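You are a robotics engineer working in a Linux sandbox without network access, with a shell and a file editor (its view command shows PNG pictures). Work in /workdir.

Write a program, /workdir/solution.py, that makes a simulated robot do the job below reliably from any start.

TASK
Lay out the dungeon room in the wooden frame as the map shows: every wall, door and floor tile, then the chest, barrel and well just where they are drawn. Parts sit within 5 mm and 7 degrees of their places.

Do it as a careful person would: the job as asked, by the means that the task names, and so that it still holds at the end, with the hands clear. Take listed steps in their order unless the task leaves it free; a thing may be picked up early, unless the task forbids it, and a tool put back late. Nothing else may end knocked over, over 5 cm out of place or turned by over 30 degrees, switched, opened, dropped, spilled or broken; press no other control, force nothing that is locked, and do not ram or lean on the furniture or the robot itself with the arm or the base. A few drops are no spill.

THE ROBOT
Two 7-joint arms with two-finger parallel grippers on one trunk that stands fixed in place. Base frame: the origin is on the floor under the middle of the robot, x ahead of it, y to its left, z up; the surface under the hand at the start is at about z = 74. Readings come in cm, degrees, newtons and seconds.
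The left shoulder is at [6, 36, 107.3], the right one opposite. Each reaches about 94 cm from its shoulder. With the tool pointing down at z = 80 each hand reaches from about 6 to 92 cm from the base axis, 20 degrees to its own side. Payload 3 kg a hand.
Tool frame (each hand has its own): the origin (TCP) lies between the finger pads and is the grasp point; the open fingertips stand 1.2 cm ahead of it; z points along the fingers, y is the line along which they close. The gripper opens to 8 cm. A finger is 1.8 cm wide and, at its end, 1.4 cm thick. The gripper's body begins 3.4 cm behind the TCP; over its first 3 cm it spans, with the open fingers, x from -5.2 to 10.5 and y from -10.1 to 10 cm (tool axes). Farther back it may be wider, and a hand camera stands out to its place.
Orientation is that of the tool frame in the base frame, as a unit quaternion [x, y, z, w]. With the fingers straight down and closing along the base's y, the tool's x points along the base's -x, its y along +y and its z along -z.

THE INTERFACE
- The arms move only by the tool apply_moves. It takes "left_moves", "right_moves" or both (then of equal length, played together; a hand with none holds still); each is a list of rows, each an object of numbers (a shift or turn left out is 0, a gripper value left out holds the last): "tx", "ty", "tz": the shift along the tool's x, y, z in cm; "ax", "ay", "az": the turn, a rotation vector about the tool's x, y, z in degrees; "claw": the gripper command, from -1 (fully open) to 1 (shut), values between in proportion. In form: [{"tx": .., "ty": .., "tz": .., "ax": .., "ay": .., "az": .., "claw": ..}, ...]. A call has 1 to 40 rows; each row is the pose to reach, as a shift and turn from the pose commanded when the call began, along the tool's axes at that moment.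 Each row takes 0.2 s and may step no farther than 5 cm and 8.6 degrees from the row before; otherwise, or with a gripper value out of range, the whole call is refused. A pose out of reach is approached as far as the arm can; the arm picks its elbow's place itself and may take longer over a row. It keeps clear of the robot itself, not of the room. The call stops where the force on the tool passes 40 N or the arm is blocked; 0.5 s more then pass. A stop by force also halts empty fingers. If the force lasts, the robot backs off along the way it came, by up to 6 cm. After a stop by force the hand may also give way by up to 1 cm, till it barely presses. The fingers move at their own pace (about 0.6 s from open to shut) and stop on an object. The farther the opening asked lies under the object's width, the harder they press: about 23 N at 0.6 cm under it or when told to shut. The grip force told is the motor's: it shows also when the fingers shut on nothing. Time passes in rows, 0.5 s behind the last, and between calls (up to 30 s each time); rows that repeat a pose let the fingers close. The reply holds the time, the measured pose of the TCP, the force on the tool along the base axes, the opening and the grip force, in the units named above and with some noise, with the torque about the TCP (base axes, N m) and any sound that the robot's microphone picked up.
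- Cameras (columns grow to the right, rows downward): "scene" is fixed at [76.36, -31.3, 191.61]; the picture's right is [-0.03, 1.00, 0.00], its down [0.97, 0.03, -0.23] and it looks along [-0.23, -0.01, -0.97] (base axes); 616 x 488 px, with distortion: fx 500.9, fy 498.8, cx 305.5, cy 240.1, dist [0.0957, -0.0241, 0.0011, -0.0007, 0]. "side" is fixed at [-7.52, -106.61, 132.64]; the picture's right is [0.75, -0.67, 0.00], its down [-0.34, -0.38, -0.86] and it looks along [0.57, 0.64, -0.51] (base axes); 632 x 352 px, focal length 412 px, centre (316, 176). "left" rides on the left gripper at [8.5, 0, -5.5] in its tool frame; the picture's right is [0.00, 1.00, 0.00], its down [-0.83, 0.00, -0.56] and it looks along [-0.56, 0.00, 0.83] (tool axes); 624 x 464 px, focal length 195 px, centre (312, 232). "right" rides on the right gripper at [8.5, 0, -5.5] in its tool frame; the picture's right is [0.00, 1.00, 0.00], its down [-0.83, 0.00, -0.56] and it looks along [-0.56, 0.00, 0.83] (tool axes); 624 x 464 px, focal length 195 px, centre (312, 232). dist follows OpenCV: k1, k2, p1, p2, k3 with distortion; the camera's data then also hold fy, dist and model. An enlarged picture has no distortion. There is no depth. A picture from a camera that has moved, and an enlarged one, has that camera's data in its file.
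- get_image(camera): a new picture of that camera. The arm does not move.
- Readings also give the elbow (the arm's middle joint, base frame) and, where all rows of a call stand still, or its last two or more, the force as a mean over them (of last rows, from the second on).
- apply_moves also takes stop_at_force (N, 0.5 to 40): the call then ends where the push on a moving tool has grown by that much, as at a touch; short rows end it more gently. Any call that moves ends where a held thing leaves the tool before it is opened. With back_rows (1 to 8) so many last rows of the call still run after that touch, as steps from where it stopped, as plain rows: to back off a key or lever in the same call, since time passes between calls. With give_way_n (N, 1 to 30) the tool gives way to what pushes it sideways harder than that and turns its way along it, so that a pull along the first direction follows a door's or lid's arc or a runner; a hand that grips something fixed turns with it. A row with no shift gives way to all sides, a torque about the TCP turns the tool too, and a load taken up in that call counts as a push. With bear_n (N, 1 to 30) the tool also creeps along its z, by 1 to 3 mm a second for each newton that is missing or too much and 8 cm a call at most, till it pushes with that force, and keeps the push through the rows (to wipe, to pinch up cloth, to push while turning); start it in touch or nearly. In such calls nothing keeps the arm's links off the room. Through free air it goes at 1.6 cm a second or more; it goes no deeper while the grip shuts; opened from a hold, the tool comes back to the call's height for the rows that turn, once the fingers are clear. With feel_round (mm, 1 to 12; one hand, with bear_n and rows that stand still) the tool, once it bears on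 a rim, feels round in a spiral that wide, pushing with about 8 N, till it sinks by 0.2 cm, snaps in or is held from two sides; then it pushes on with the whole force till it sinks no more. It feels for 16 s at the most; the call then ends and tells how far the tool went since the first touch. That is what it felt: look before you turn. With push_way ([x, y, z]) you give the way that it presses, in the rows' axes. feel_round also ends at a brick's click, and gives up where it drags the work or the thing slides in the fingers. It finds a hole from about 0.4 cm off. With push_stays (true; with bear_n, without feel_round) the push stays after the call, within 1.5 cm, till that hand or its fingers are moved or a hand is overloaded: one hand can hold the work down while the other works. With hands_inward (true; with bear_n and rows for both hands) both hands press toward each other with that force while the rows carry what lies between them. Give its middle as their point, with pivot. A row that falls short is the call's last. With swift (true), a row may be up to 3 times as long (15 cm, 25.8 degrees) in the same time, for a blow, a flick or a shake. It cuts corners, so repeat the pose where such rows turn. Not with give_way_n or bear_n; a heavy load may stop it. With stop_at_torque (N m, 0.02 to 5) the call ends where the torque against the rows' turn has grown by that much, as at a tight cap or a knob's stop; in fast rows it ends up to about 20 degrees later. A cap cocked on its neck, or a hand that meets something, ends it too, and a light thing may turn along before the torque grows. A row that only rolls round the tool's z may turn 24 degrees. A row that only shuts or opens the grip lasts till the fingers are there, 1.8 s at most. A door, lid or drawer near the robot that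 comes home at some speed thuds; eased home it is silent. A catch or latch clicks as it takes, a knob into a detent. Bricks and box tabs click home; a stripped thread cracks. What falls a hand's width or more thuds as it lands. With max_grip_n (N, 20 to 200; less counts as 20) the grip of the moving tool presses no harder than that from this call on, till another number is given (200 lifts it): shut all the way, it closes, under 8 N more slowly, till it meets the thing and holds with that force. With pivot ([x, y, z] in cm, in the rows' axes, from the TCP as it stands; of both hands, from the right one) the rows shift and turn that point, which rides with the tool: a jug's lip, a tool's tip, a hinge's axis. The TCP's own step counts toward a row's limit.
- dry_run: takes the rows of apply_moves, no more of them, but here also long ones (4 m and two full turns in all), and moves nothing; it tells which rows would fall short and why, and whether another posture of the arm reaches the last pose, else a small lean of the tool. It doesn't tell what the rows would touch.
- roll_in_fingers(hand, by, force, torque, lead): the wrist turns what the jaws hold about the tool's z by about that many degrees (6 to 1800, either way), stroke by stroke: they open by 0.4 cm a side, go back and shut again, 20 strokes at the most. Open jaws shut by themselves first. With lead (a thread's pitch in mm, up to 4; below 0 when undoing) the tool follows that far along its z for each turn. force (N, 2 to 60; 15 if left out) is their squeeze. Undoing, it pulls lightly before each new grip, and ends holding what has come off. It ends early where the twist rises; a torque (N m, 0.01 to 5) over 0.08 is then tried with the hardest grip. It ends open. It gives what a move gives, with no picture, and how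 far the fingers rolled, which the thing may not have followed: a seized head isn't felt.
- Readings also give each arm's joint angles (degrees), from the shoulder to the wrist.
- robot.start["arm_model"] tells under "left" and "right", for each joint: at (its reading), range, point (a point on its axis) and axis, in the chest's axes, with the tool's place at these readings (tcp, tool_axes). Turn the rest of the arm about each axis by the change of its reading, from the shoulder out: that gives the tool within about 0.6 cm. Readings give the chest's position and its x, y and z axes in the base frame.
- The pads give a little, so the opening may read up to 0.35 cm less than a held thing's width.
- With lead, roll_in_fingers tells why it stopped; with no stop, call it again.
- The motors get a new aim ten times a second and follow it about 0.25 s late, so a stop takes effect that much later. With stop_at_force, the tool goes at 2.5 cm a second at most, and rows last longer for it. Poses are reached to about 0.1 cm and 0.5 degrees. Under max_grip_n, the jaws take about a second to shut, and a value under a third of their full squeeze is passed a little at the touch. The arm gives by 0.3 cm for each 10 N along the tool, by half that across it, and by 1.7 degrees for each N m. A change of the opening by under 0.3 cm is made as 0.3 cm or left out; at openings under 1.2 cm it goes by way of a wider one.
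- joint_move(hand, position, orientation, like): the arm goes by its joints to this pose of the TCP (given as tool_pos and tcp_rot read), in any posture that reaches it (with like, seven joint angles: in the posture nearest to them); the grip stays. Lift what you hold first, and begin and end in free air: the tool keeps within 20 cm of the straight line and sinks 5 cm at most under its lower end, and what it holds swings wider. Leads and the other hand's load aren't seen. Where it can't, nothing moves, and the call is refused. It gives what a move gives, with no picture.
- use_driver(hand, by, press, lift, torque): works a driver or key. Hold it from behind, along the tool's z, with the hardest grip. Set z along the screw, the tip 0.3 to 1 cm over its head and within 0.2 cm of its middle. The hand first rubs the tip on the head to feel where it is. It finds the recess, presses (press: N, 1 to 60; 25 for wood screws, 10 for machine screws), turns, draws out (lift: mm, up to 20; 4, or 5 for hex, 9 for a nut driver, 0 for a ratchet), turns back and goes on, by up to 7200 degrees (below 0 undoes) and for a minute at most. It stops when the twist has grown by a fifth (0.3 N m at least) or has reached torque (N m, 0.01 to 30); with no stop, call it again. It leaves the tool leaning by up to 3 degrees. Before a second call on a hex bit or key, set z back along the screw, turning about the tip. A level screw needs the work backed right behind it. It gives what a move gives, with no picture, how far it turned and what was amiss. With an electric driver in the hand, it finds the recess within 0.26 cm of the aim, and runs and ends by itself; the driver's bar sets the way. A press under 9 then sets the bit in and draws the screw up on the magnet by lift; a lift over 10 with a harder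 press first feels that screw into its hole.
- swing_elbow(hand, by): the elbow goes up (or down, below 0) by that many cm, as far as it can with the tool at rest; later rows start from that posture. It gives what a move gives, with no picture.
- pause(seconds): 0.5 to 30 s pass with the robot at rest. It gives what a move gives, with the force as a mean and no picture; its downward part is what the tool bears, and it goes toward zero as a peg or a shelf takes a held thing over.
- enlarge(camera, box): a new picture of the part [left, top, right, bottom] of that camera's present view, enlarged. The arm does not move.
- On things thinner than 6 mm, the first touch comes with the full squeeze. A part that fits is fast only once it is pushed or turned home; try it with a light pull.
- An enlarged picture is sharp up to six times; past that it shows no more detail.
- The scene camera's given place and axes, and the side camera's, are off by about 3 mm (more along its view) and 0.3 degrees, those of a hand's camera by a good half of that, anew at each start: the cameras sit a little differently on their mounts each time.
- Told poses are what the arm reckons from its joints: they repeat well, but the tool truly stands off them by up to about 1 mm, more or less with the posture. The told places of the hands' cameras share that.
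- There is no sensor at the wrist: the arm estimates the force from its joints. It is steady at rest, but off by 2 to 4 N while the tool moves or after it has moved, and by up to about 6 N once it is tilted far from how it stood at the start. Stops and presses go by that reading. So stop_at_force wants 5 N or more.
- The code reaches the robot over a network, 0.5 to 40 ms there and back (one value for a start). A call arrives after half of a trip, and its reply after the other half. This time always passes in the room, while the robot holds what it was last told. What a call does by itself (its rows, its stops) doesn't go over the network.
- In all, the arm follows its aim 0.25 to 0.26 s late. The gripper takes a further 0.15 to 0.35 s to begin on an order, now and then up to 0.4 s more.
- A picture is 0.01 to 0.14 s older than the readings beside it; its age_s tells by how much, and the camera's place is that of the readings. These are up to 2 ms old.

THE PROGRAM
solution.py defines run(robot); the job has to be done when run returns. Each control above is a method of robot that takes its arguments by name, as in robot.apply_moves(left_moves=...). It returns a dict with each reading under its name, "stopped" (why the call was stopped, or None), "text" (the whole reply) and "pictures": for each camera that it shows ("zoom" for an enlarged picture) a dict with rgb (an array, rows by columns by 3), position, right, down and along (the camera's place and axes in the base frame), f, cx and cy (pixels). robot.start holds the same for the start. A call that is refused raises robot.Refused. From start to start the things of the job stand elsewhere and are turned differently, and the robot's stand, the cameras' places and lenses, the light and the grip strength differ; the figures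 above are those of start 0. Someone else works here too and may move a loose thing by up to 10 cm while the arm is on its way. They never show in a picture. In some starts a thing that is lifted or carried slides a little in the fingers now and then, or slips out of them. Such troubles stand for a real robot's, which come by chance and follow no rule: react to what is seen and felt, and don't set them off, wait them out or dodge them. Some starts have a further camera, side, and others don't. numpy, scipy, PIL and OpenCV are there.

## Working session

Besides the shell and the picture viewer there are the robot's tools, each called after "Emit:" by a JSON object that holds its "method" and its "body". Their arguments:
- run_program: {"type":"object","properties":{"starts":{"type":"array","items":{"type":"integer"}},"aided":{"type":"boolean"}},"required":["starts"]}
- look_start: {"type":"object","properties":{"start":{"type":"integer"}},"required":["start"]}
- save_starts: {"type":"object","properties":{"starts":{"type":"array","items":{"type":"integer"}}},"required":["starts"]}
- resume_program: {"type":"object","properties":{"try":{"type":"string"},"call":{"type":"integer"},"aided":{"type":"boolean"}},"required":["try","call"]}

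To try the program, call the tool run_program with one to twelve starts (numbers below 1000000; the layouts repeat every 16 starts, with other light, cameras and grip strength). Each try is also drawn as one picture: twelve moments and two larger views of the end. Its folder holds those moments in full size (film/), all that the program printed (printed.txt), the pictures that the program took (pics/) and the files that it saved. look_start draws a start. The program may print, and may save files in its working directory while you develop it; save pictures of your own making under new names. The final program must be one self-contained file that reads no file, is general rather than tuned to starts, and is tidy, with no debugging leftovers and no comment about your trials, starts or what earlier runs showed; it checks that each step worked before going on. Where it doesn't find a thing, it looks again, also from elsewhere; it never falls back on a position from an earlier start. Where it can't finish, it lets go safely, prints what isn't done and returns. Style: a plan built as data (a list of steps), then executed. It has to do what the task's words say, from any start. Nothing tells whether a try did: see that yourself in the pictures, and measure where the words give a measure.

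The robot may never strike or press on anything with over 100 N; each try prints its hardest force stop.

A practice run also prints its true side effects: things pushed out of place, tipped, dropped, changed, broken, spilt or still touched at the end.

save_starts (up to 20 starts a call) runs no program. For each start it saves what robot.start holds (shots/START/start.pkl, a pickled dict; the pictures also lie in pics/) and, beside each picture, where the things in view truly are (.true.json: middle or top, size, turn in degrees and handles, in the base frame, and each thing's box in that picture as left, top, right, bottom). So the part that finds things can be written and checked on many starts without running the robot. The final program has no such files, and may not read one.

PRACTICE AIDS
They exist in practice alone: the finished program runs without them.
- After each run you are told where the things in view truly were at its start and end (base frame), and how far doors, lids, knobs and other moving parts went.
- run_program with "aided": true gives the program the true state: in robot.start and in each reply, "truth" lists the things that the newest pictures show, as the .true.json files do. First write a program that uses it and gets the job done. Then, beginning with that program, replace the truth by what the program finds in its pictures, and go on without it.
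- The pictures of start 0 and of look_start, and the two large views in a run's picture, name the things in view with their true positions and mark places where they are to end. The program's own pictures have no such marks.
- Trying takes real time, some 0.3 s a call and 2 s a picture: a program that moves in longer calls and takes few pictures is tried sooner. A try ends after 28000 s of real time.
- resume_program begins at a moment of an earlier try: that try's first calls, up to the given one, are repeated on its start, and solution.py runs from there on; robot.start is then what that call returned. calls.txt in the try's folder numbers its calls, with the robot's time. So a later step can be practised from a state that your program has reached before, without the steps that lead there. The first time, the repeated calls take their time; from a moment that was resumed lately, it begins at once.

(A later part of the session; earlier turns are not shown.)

Emit:
{"method": "run_program", "body": {"starts": [16,18,22,28,29,30,39,42,47,35]}}

```text
start 16: the program ran to its end; ended at 709 s after 352 calls; force stops 0; side effects: none; picture: runs/023_start16/film.png
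truly, at the start (base frame, cm): flagstone tile middle [62.7, -14.5, 74.4], turned 11.0 degrees; iron grate tile middle [40.9, -48.1, 74.4], turned 131.0 degrees; flagstone tile middle [51.7, -17.5, 74.4], turned -11.0 degrees; flagstone tile middle [76.3, -63.0, 74.4], turned 100.0 degrees; straight wall tile middle [63.5, -5.9, 76.9], turned -167.0 degrees; double door corner tile middle [50.8, -55.4, 76.9], turned 133.0 degrees; blind corner tile middle [38.4, -10.9, 76.9], turned -160.0 degrees; straight wall tile middle [41.7, -37.6, 76.9], turned -90.0 degrees; straight wall tile middle [47.6, 9.8, 76.9], turned -176.0 degrees; door wall tile middle [52.0, -70.4, 76.9], turned 39.0 degrees; straight wall tile middle [41.1, -25.0, 76.9], turned -88.0 degrees; straight wall tile middle [34.4, -73.1, 76.9], turned -121.0 degrees; straight wall tile middle [59.0, 11.0, 76.9], turned 130.0 degrees; blind corner tile middle [66.3, -54.9, 76.9], turned 29.0 degrees; door wall tile middle [76.6, 1.7, 76.9], turned 119.0 degrees; blind corner tile middle [30.6, -44.7, 76.9], turned -159.0 degrees
truly, at the end (base frame, cm): flagstone tile middle [58.7, -39.6, 75.3], turned -90.0 degrees; iron grate tile middle [63.8, -39.5, 75.3], turned 90.0 degrees; flagstone tile middle [63.8, -34.4, 75.3], turned 0.0 degrees; flagstone tile middle [58.7, -34.4, 75.3], turned 90.0 degrees; straight wall tile middle [58.7, -44.7, 77.8], turned 180.0 degrees; double door corner tile middle [68.8, -29.3, 77.8], turned -90.0 degrees; blind corner tile middle [53.6, -44.7, 77.8], turned 90.0 degrees; straight wall tile middle [68.9, -39.5, 77.8], turned -90.0 degrees; straight wall tile middle [58.6, -29.3, 77.8], turned 0.0 degrees; door wall tile middle [63.8, -44.7, 77.8], turned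 180.0 degrees; straight wall tile middle [68.9, -34.4, 77.8], turned -90.0 degrees; straight wall tile middle [53.5, -39.6, 77.8], turned 90.0 degrees; straight wall tile middle [63.7, -29.3, 77.8], turned 0.0 degrees; blind corner tile middle [68.9, -44.6, 77.8], turned 180.0 degrees; door wall tile middle [53.6, -34.5, 77.8], turned 90.0 degrees; blind corner tile middle [53.5, -29.3, 77.8], turned 0.0 degrees
The room is laid out.

start 18: the program ran to its end; ended at 750 s after 362 calls; force stops 0; side effects: none; picture: runs/023_start18/film.png
truly, at the start (base frame, cm): flagstone tile middle [36.4, -18.1, 74.4], turned -144.0 degrees; iron grate tile middle [39.7, -32.6, 74.4], turned -113.0 degrees; flagstone tile middle [55.1, 8.2, 74.4], turned 21.0 degrees; flagstone tile middle [74.5, -79.7, 74.4], turned -24.0 degrees; straight wall tile middle [63.6, 5.8, 76.9], turned -131.0 degrees; double door corner tile middle [54.3, -75.6, 76.9], turned 84.0 degrees; blind corner tile middle [70.3, -19.5, 76.9], turned -2.0 degrees; straight wall tile middle [38.4, -74.9, 76.9], turned -57.0 degrees; straight wall tile middle [47.3, -7.7, 76.9], turned -174.0 degrees; door wall tile middle [51.6, -87.1, 76.9], turned 12.0 degrees; straight wall tile middle [58.9, -17.0, 76.9], turned 59.0 degrees; straight wall tile middle [66.2, -67.7, 76.9], turned 162.0 degrees; straight wall tile middle [82.4, -0.4, 76.9], turned -25.0 degrees; blind corner tile middle [42.5, -57.0, 76.9], turned 9.0 degrees; door wall tile middle [47.7, 4.6, 76.9], turned 179.0 degrees; blind corner tile middle [56.1, -58.7, 76.9], turned -32.0 degrees
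truly, at the end (base frame, cm): flagstone tile middle [63.8, -34.5, 75.3], turned -179.0 degrees; iron grate tile middle [63.8, -39.6, 75.3], turned -90.0 degrees; flagstone tile middle [58.7, -34.5, 75.3], turned 0.0 degrees; flagstone tile middle [58.7, -39.6, 75.3], turned 90.0 degrees; straight wall tile middle [63.8, -29.4, 77.8], turned 0.0 degrees; double door corner tile middle [68.9, -29.4, 77.8], turned -90.0 degrees; blind corner tile middle [53.6, -29.4, 77.8], turned 0.0 degrees; straight wall tile middle [58.7, -29.3, 77.8], turned 0.0 degrees; straight wall tile middle [68.9, -34.5, 77.8], turned -90.0 degrees; door wall tile middle [53.6, -34.5, 77.8], turned 90.0 degrees; straight wall tile middle [68.9, -39.6, 77.8], turned -90.0 degrees; straight wall tile middle [58.6, -44.7, 77.8], turned 180.0 degrees; straight wall tile middle [53.6, -39.5, 77.8], turned 90.0 degrees; blind corner tile middle [53.5, -44.6, 77.8], turned 90.0 degrees; door wall tile middle [63.7, -44.7, 77.8], turned 180.0 degrees; blind corner tile middle [68.9, -44.7, 77.8], turned -180.0 degrees
The room is laid out.

start 22: the program ran to its end; ended at 809 s after 416 calls; force stops 0; side effects: none; picture: runs/023_start22/film.png
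truly, at the start (base frame, cm): flagstone tile middle [40.0, -21.1, 74.4], turned -1.0 degrees; iron grate tile middle [39.7, -65.0, 74.4], turned 92.0 degrees; flagstone tile middle [72.0, -15.3, 74.4], turned -105.0 degrees; flagstone tile middle [49.2, -62.2, 74.4], turned -52.0 degrees; straight wall tile middle [39.3, -33.3, 76.9], turned 145.0 degrees; double door corner tile middle [66.5, -71.8, 76.9], turned 18.0 degrees; blind corner tile middle [62.1, -15.7, 76.9], turned -48.0 degrees; straight wall tile middle [62.5, -60.2, 76.9], turned 92.0 degrees; straight wall tile middle [90.4, -6.3, 76.9], turned 122.0 degrees; door wall tile middle [29.3, -58.2, 76.9], turned -49.0 degrees; straight wall tile middle [60.4, -5.1, 76.9], turned -84.0 degrees; straight wall tile middle [71.7, -57.6, 76.9], turned -139.0 degrees; straight wall tile middle [51.8, -10.3, 76.9], turned -57.0 degrees; blind corner tile middle [83.7, -74.1, 76.9], turned 112.0 degrees; door wall tile middle [70.1, -1.9, 76.9], turned -15.0 degrees; blind corner tile middle [50.3, -82.1, 76.9], turned 63.0 degrees
truly, at the end (base frame, cm): flagstone tile middle [63.8, -34.5, 75.3], turned -1.0 degrees; iron grate tile middle [63.8, -39.6, 75.3], turned 90.0 degrees; flagstone tile middle [58.7, -39.6, 75.3], turned 180.0 degrees; flagstone tile middle [58.7, -34.5, 75.3], turned -91.0 degrees; straight wall tile middle [58.7, -29.3, 77.8], turned 0.0 degrees; double door corner tile middle [68.8, -29.4, 77.8], turned -90.0 degrees; blind corner tile middle [68.9, -44.6, 77.8], turned 180.0 degrees; straight wall tile middle [58.7, -44.8, 77.8], turned -180.0 degrees; straight wall tile middle [53.6, -39.6, 77.8], turned 89.0 degrees; door wall tile middle [53.6, -34.5, 77.8], turned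 89.0 degrees; straight wall tile middle [68.9, -34.5, 77.8], turned -90.0 degrees; straight wall tile middle [68.9, -39.5, 77.8], turned -90.0 degrees; straight wall tile middle [63.8, -29.4, 77.8], turned 0.0 degrees; blind corner tile middle [53.6, -29.4, 77.8], turned -1.0 degrees; door wall tile middle [63.8, -44.8, 77.8], turned -180.0 degrees; blind corner tile middle [53.6, -44.7, 77.8], turned 90.0 degrees
The room is laid out.

start 28: the program ran to its end; ended at 681 s after 350 calls; force stops 0; side effects: none; picture: runs/023_start28/film.png
truly, at the start (base frame, cm): flagstone tile middle [78.9, -9.4, 74.4], turned -51.0 degrees; iron grate tile middle [69.1, -61.5, 74.4], turned 99.0 degrees; flagstone tile middle [52.1, -11.9, 74.4], turned -137.0 degrees; flagstone tile middle [40.6, -76.7, 74.4], turned 49.0 degrees; straight wall tile middle [67.4, 5.4, 76.9], turned 9.0 degrees; double door corner tile middle [35.4, -62.7, 76.9], turned -155.0 degrees; blind corner tile middle [54.0, -1.0, 76.9], turned 46.0 degrees; straight wall tile middle [54.9, -59.1, 76.9], turned -147.0 degrees; straight wall tile middle [41.2, -21.0, 76.9], turned -26.0 degrees; door wall tile middle [59.1, -82.0, 76.9], turned 10.0 degrees; straight wall tile middle [65.8, -19.4, 76.9], turned 79.0 degrees; straight wall tile middle [35.2, -49.7, 76.9], turned -75.0 degrees; straight wall tile middle [86.9, 1.9, 76.9], turned -142.0 degrees; blind corner tile middle [55.0, -70.8, 76.9], turned 149.0 degrees; door wall tile middle [39.8, -5.2, 76.9], turned -129.0 degrees; blind corner tile middle [75.6, -72.5, 76.9], turned 74.0 degrees
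truly, at the end (base frame, cm): flagstone tile middle [58.7, -39.6, 75.3], turned -89.0 degrees; iron grate tile middle [63.8, -39.6, 75.3], turned 90.0 degrees; flagstone tile middle [63.8, -34.5, 75.3], turned -179.0 degrees; flagstone tile middle [58.7, -34.5, 75.3], turned 91.0 degrees; straight wall tile middle [58.7, -29.3, 77.8], turned 0.0 degrees; double door corner tile middle [68.9, -29.4, 77.8], turned -90.0 degrees; blind corner tile middle [53.6, -29.4, 77.8], turned 0.0 degrees; straight wall tile middle [68.9, -39.6, 77.8], turned -90.0 degrees; straight wall tile middle [63.8, -29.4, 77.8], turned 0.0 degrees; door wall tile middle [53.5, -34.5, 77.8], turned 90.0 degrees; straight wall tile middle [68.9, -34.5, 77.8], turned -90.0 degrees; straight wall tile middle [58.7, -44.7, 77.8], turned 180.0 degrees; straight wall tile middle [53.6, -39.6, 77.8], turned 90.0 degrees; blind corner tile middle [68.9, -44.7, 77.8], turned 180.0 degrees; door wall tile middle [63.8, -44.7, 77.8], turned 180.0 degrees; blind corner tile middle [53.6, -44.7, 77.8], turned 90.0 degrees
The room is laid out.

start 29: the program ran to its end; ended at 832 s after 391 calls; force stops 0; side effects: none; picture: runs/023_start29/film.png
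truly, at the start (base frame, cm): flagstone tile middle [73.1, -21.0, 74.4], turned -82.0 degrees; iron grate tile middle [33.3, -44.3, 74.4], turned -4.0 degrees; flagstone tile middle [37.1, -11.7, 74.4], turned -80.0 degrees; flagstone tile middle [73.1, -58.0, 74.4], turned -7.0 degrees; straight wall tile middle [73.1, -8.6, 76.9], turned -11.0 degrees; double door corner tile middle [46.1, -69.4, 76.9], turned -172.0 degrees; blind corner tile middle [78.9, -0.5, 76.9], turned -25.0 degrees; straight wall tile middle [64.4, -74.5, 76.9], turned 107.0 degrees; straight wall tile middle [51.3, -14.4, 76.9], turned 174.0 degrees; door wall tile middle [85.1, -70.8, 76.9], turned -145.0 degrees; straight wall tile middle [38.5, -25.6, 76.9], turned 127.0 degrees; straight wall tile middle [44.5, -46.3, 76.9], turned 103.0 degrees; straight wall tile middle [61.3, -7.9, 76.9], turned -164.0 degrees; blind corner tile middle [56.2, -59.3, 76.9], turned -167.0 degrees; door wall tile middle [56.8, 8.6, 76.9], turned 91.0 degrees; blind corner tile middle [64.5, -60.8, 76.9], turned 12.0 degrees
truly, at the end (base frame, cm): flagstone tile middle [58.7, -34.4, 75.3], turned -90.0 degrees; iron grate tile middle [63.8, -39.6, 75.3], turned -90.0 degrees; flagstone tile middle [63.8, -34.5, 75.3], turned -90.0 degrees; flagstone tile middle [58.7, -39.6, 75.3], turned 0.0 degrees; straight wall tile middle [68.9, -34.5, 77.8], turned -90.0 degrees; double door corner tile middle [68.9, -29.4, 77.8], turned -90.0 degrees; blind corner tile middle [53.7, -29.4, 77.8], turned 0.0 degrees; straight wall tile middle [53.6, -39.6, 77.8], turned 90.0 degrees; straight wall tile middle [58.7, -44.8, 77.8], turned 180.0 degrees; door wall tile middle [53.6, -34.5, 77.8], turned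 90.0 degrees; straight wall tile middle [58.7, -29.3, 77.8], turned 0.0 degrees; straight wall tile middle [68.9, -39.6, 77.8], turned -90.0 degrees; straight wall tile middle [63.8, -29.4, 77.8], turned 0.0 degrees; blind corner tile middle [68.9, -44.6, 77.8], turned -180.0 degrees; door wall tile middle [63.8, -44.7, 77.8], turned 180.0 degrees; blind corner tile middle [53.6, -44.7, 77.8], turned 90.0 degrees
the flagstone at (-2.5, -2.5): the flagstone was not between the fingers
The room is laid out.

start 30: the program ran to its end; ended at 807 s after 423 calls; force stops 0; side effects: none; picture: runs/023_start30/film.png
truly, at the start (base frame, cm): flagstone tile middle [37.3, -39.0, 74.4], turned -141.0 degrees; iron grate tile middle [43.7, -53.2, 74.4], turned -37.0 degrees; flagstone tile middle [67.1, -12.5, 74.4], turned 166.0 degrees; flagstone tile middle [54.1, -49.1, 74.4], turned 29.0 degrees; straight wall tile middle [74.0, 4.4, 76.9], turned -156.0 degrees; double door corner tile middle [65.1, -49.0, 76.9], turned -158.0 degrees; blind corner tile middle [80.6, 13.2, 76.9], turned -132.0 degrees; straight wall tile middle [42.7, -67.1, 76.9], turned -70.0 degrees; straight wall tile middle [44.7, -11.2, 76.9], turned 46.0 degrees; door wall tile middle [56.3, -70.4, 76.9], turned 103.0 degrees; straight wall tile middle [55.0, -17.1, 76.9], turned 90.0 degrees; straight wall tile middle [75.5, -59.7, 76.9], turned -65.0 degrees; straight wall tile middle [61.6, 7.0, 76.9], turned -176.0 degrees; blind corner tile middle [61.3, -57.9, 76.9], turned 69.0 degrees; door wall tile middle [52.4, 2.3, 76.9], turned -137.0 degrees; blind corner tile middle [76.4, -68.4, 76.9], turned -32.0 degrees
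truly, at the end (base frame, cm): flagstone tile middle [58.6, -34.7, 75.3], turned -180.0 degrees; iron grate tile middle [63.7, -34.7, 75.3], turned 0.0 degrees; flagstone tile middle [63.8, -29.6, 75.3], turned 180.0 degrees; flagstone tile middle [58.7, -29.6, 75.3], turned 90.0 degrees; straight wall tile middle [58.7, -24.4, 77.8], turned 0.0 degrees; double door corner tile middle [68.9, -24.5, 77.8], turned -90.0 degrees; blind corner tile middle [53.6, -24.4, 77.8], turned 0.0 degrees; straight wall tile middle [58.7, -39.8, 77.8], turned -180.0 degrees; straight wall tile middle [63.8, -24.4, 77.8], turned 0.0 degrees; door wall tile middle [63.8, -39.8, 77.8], turned -180.0 degrees; straight wall tile middle [68.9, -34.6, 77.8], turned -90.0 degrees; straight wall tile middle [53.5, -34.6, 77.8], turned 90.0 degrees; straight wall tile middle [68.9, -29.5, 77.8], turned -90.0 degrees; blind corner tile middle [68.8, -39.7, 77.8], turned -180.0 degrees; door wall tile middle [53.7, -29.5, 77.8], turned 90.0 degrees; blind corner tile middle [53.6, -39.7, 77.8], turned 90.0 degrees
the wall at (2.5, 7.6): the wall slipped out of the fingers
the chest at (2.6, 2.6): the chest slipped out of the fingers
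The room is laid out.

start 39: the program ran to its end; ended at 806 s after 405 calls; force stops 0; side effects: none; picture: runs/023_start39/film.png
truly, at the start (base frame, cm): flagstone tile middle [38.5, -24.5, 74.4], turned 80.0 degrees; iron grate tile middle [43.9, -41.3, 74.4], turned 178.0 degrees; flagstone tile middle [52.5, -4.0, 74.4], turned 154.0 degrees; flagstone tile middle [32.5, -66.8, 74.4], turned 27.0 degrees; straight wall tile middle [59.4, -17.6, 76.9], turned 144.0 degrees; double door corner tile middle [38.8, -32.7, 76.9], turned 3.0 degrees; blind corner tile middle [62.5, -4.2, 76.9], turned 22.0 degrees; straight wall tile middle [52.3, -73.2, 76.9], turned 151.0 degrees; straight wall tile middle [70.6, -14.9, 76.9], turned -4.0 degrees; door wall tile middle [71.4, -54.5, 76.9], turned -114.0 degrees; straight wall tile middle [83.8, -8.0, 76.9], turned 151.0 degrees; straight wall tile middle [43.8, -59.8, 76.9], turned -152.0 degrees; straight wall tile middle [49.1, 6.8, 76.9], turned 17.0 degrees; blind corner tile middle [66.9, -65.3, 76.9], turned -135.0 degrees; door wall tile middle [74.8, 5.3, 76.9], turned -89.0 degrees; blind corner tile middle [57.3, -61.8, 76.9], turned -58.0 degrees
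truly, at the end (base frame, cm): flagstone tile middle [58.7, -39.6, 75.3], turned -180.0 degrees; iron grate tile middle [63.8, -39.6, 75.3], turned -180.0 degrees; flagstone tile middle [63.9, -34.5, 75.3], turned -180.0 degrees; flagstone tile middle [58.8, -34.5, 75.3], turned 0.0 degrees; straight wall tile middle [68.9, -34.5, 77.8], turned -90.0 degrees; double door corner tile middle [68.9, -29.4, 77.8], turned -90.0 degrees; blind corner tile middle [53.6, -29.3, 77.8], turned 0.0 degrees; straight wall tile middle [58.7, -29.4, 77.8], turned 0.0 degrees; straight wall tile middle [68.9, -39.6, 77.8], turned -90.0 degrees; door wall tile middle [63.7, -44.7, 77.8], turned 180.0 degrees; straight wall tile middle [53.6, -39.5, 77.8], turned 90.0 degrees; straight wall tile middle [58.6, -44.7, 77.8], turned 180.0 degrees; straight wall tile middle [63.8, -29.4, 77.8], turned 0.0 degrees; blind corner tile middle [68.8, -44.7, 77.8], turned 180.0 degrees; door wall tile middle [53.6, -34.4, 77.8], turned 90.0 degrees; blind corner tile middle [53.5, -44.6, 77.8], turned 90.0 degrees
the corner at (-7.6, 7.6): the corner slipped out of the fingers
The room is laid out.

start 42: the program ran to its end; ended at 924 s after 443 calls; force stops 0; side effects: none; picture: runs/023_start42/film.png
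truly, at the start (base frame, cm): flagstone tile middle [45.3, -5.8, 74.4], turned -98.0 degrees; iron grate tile middle [39.9, -23.9, 74.4], turned -8.0 degrees; flagstone tile middle [30.7, -31.6, 74.4], turned 16.0 degrees; flagstone tile middle [45.4, -70.8, 74.4], turned 50.0 degrees; straight wall tile middle [36.3, -10.3, 76.9], turned -167.0 degrees; double door corner tile middle [38.5, -55.8, 76.9], turned -107.0 degrees; blind corner tile middle [55.1, -16.5, 76.9], turned -107.0 degrees; straight wall tile middle [58.1, -63.7, 76.9], turned -146.0 degrees; straight wall tile middle [74.9, -7.8, 76.9], turned 175.0 degrees; door wall tile middle [48.7, -57.5, 76.9], turned -131.0 degrees; straight wall tile middle [64.7, -21.0, 76.9], turned -15.0 degrees; straight wall tile middle [67.5, -54.1, 76.9], turned -82.0 degrees; straight wall tile middle [59.2, -6.0, 76.9], turned 115.0 degrees; blind corner tile middle [64.0, -83.9, 76.9], turned 76.0 degrees; door wall tile middle [42.3, 6.3, 76.9], turned 176.0 degrees; blind corner tile middle [59.0, -73.4, 76.9], turned -132.0 degrees
truly, at the end (base frame, cm): flagstone tile middle [63.8, -34.5, 75.3], turned -89.0 degrees; iron grate tile middle [63.8, -39.7, 75.3], turned 0.0 degrees; flagstone tile middle [58.7, -39.6, 75.3], turned 0.0 degrees; flagstone tile middle [58.8, -34.5, 75.8], turned 90.0 degrees; straight wall tile middle [53.6, -39.6, 77.8], turned 90.0 degrees; double door corner tile middle [68.9, -29.3, 77.8], turned -90.0 degrees; blind corner tile middle [53.7, -44.7, 77.8], turned 90.0 degrees; straight wall tile middle [58.8, -44.7, 77.8], turned 180.0 degrees; straight wall tile middle [58.8, -29.4, 77.8], turned 0.0 degrees; door wall tile middle [63.8, -44.7, 77.8], turned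 180.0 degrees; straight wall tile middle [68.9, -34.4, 77.8], turned -90.0 degrees; straight wall tile middle [68.9, -39.5, 77.8], turned -90.0 degrees; straight wall tile middle [63.9, -29.4, 77.8], turned 0.0 degrees; blind corner tile middle [53.7, -29.4, 77.8], turned 0.0 degrees; door wall tile middle [53.5, -34.5, 77.8], turned 90.0 degrees; blind corner tile middle [68.9, -44.6, 77.8], turned -180.0 degrees
keeping the well in reach: the well was dragged, as it could not be taken where it lay
the door at (2.5, -7.6): something by the door has moved
the barrel at (-2.6, 2.6): the barrel does not stand where it was left
The room is laid out.

start 47: the program ran to its end; ended at 1103 s after 558 calls; force stops 0; side effects: none; picture: runs/023_start47/film.png
truly, at the start (base frame, cm): flagstone tile middle [45.2, -24.0, 74.4], turned 84.0 degrees; iron grate tile middle [62.2, -53.7, 74.4], turned 55.0 degrees; flagstone tile middle [53.7, 5.3, 74.4], turned -95.0 degrees; flagstone tile middle [78.5, -62.7, 74.4], turned 19.0 degrees; straight wall tile middle [59.3, -15.9, 76.9], turned -7.0 degrees; double door corner tile middle [68.7, -62.4, 76.9], turned -151.0 degrees; blind corner tile middle [32.8, -21.1, 76.9], turned -56.0 degrees; straight wall tile middle [34.8, -80.5, 76.9], turned -123.0 degrees; straight wall tile middle [75.0, -4.2, 76.9], turned -8.0 degrees; door wall tile middle [55.3, -76.3, 76.9], turned -65.0 degrees; straight wall tile middle [68.2, -13.9, 76.9], turned -103.0 degrees; straight wall tile middle [72.3, -53.3, 76.9], turned -47.0 degrees; straight wall tile middle [64.1, -2.2, 76.9], turned 60.0 degrees; blind corner tile middle [53.4, -59.8, 76.9], turned -165.0 degrees; door wall tile middle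 [37.8, -12.5, 76.9], turned 70.0 degrees; blind corner tile middle [65.0, -81.9, 76.9], turned -88.0 degrees
truly, at the end (base frame, cm): flagstone tile middle [63.8, -34.5, 75.3], turned 90.0 degrees; iron grate tile middle [63.8, -39.6, 75.3], turned 0.0 degrees; flagstone tile middle [58.7, -34.4, 75.3], turned -90.0 degrees; flagstone tile middle [58.7, -39.6, 75.3], turned 0.0 degrees; straight wall tile middle [68.9, -34.5, 77.8], turned -89.0 degrees; double door corner tile middle [68.9, -29.5, 77.8], turned -90.0 degrees; blind corner tile middle [53.6, -44.7, 77.8], turned 90.0 degrees; straight wall tile middle [53.7, -39.6, 77.8], turned 90.0 degrees; straight wall tile middle [58.7, -29.3, 77.8], turned 0.0 degrees; door wall tile middle [63.7, -44.7, 77.8], turned -180.0 degrees; straight wall tile middle [68.9, -39.6, 77.8], turned -89.0 degrees; straight wall tile middle [58.6, -44.7, 77.8], turned -180.0 degrees; straight wall tile middle [63.8, -29.4, 77.8], turned 0.0 degrees; blind corner tile middle [68.8, -44.7, 77.8], turned -179.0 degrees; door wall tile middle [53.6, -34.5, 77.8], turned 90.0 degrees; blind corner tile middle [53.6, -29.5, 77.8], turned 0.0 degrees
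the flagstone at (-2.5, -2.5): something by the flagstone has moved
keeping the barrel in reach: the barrel was dragged, as it could not be taken where it lay
picking up what fell: the barrel is let go on its edge or side
picking up what fell: the barrel is let go on its edge or side
picking up what fell: the wall was not between the fingers
The room is laid out.

start 35: the program ran to its end; ended at 950 s after 507 calls; force stops 0; side effects: none; picture: runs/023_start35/film.png
truly, at the start (base frame, cm): flagstone tile middle [76.7, -5.3, 74.4], turned -90.0 degrees; iron grate tile middle [61.6, -72.0, 74.4], turned -114.0 degrees; flagstone tile middle [39.9, 2.3, 74.4], turned -132.0 degrees; flagstone tile middle [45.3, -37.0, 74.4], turned 26.0 degrees; straight wall tile middle [68.2, 2.5, 76.9], turned -140.0 degrees; double door corner tile middle [84.3, -72.1, 76.9], turned 2.0 degrees; blind corner tile middle [57.9, -9.7, 76.9], turned -95.0 degrees; straight wall tile middle [46.7, -51.5, 76.9], turned -142.0 degrees; straight wall tile middle [53.7, 10.3, 76.9], turned -90.0 degrees; door wall tile middle [62.2, -53.0, 76.9], turned 37.0 degrees; straight wall tile middle [49.7, -6.1, 76.9], turned -90.0 degrees; straight wall tile middle [72.3, -56.8, 76.9], turned 4.0 degrees; straight wall tile middle [43.2, -16.4, 76.9], turned -100.0 degrees; blind corner tile middle [47.1, -73.9, 76.9], turned -59.0 degrees; door wall tile middle [73.7, -16.1, 76.9], turned 36.0 degrees; blind corner tile middle [53.1, -62.0, 76.9], turned -50.0 degrees
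truly, at the end (base frame, cm): flagstone tile middle [58.7, -34.6, 75.3], turned 180.0 degrees; iron grate tile middle [63.8, -34.6, 75.3], turned 180.0 degrees; flagstone tile middle [58.7, -29.4, 75.3], turned -90.0 degrees; flagstone tile middle [63.8, -29.5, 75.3], turned 0.0 degrees; straight wall tile middle [58.7, -24.3, 77.8], turned 0.0 degrees; double door corner tile middle [68.8, -24.4, 77.8], turned -91.0 degrees; blind corner tile middle [53.5, -39.7, 77.8], turned 90.0 degrees; straight wall tile middle [68.9, -34.6, 77.8], turned -90.0 degrees; straight wall tile middle [53.6, -34.5, 77.8], turned 90.0 degrees; door wall tile middle [63.8, -39.7, 77.8], turned 180.0 degrees; straight wall tile middle [58.7, -39.7, 77.8], turned -180.0 degrees; straight wall tile middle [63.7, -24.3, 77.8], turned 0.0 degrees; straight wall tile middle [68.9, -29.5, 77.8], turned -90.0 degrees; blind corner tile middle [53.6, -24.3, 77.8], turned 0.0 degrees; door wall tile middle [53.6, -29.4, 77.8], turned 90.0 degrees; blind corner tile middle [68.9, -39.7, 77.8], turned 180.0 degrees
the grate at (2.5, -2.5): the grate slipped out of the fingers
picking up what fell: the grate slipped out of the fingers
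the chest at (2.6, 2.6): the chest slipped out of the fingers
picking up what fell: the chest is let go on its edge or side
The room is laid out.
```

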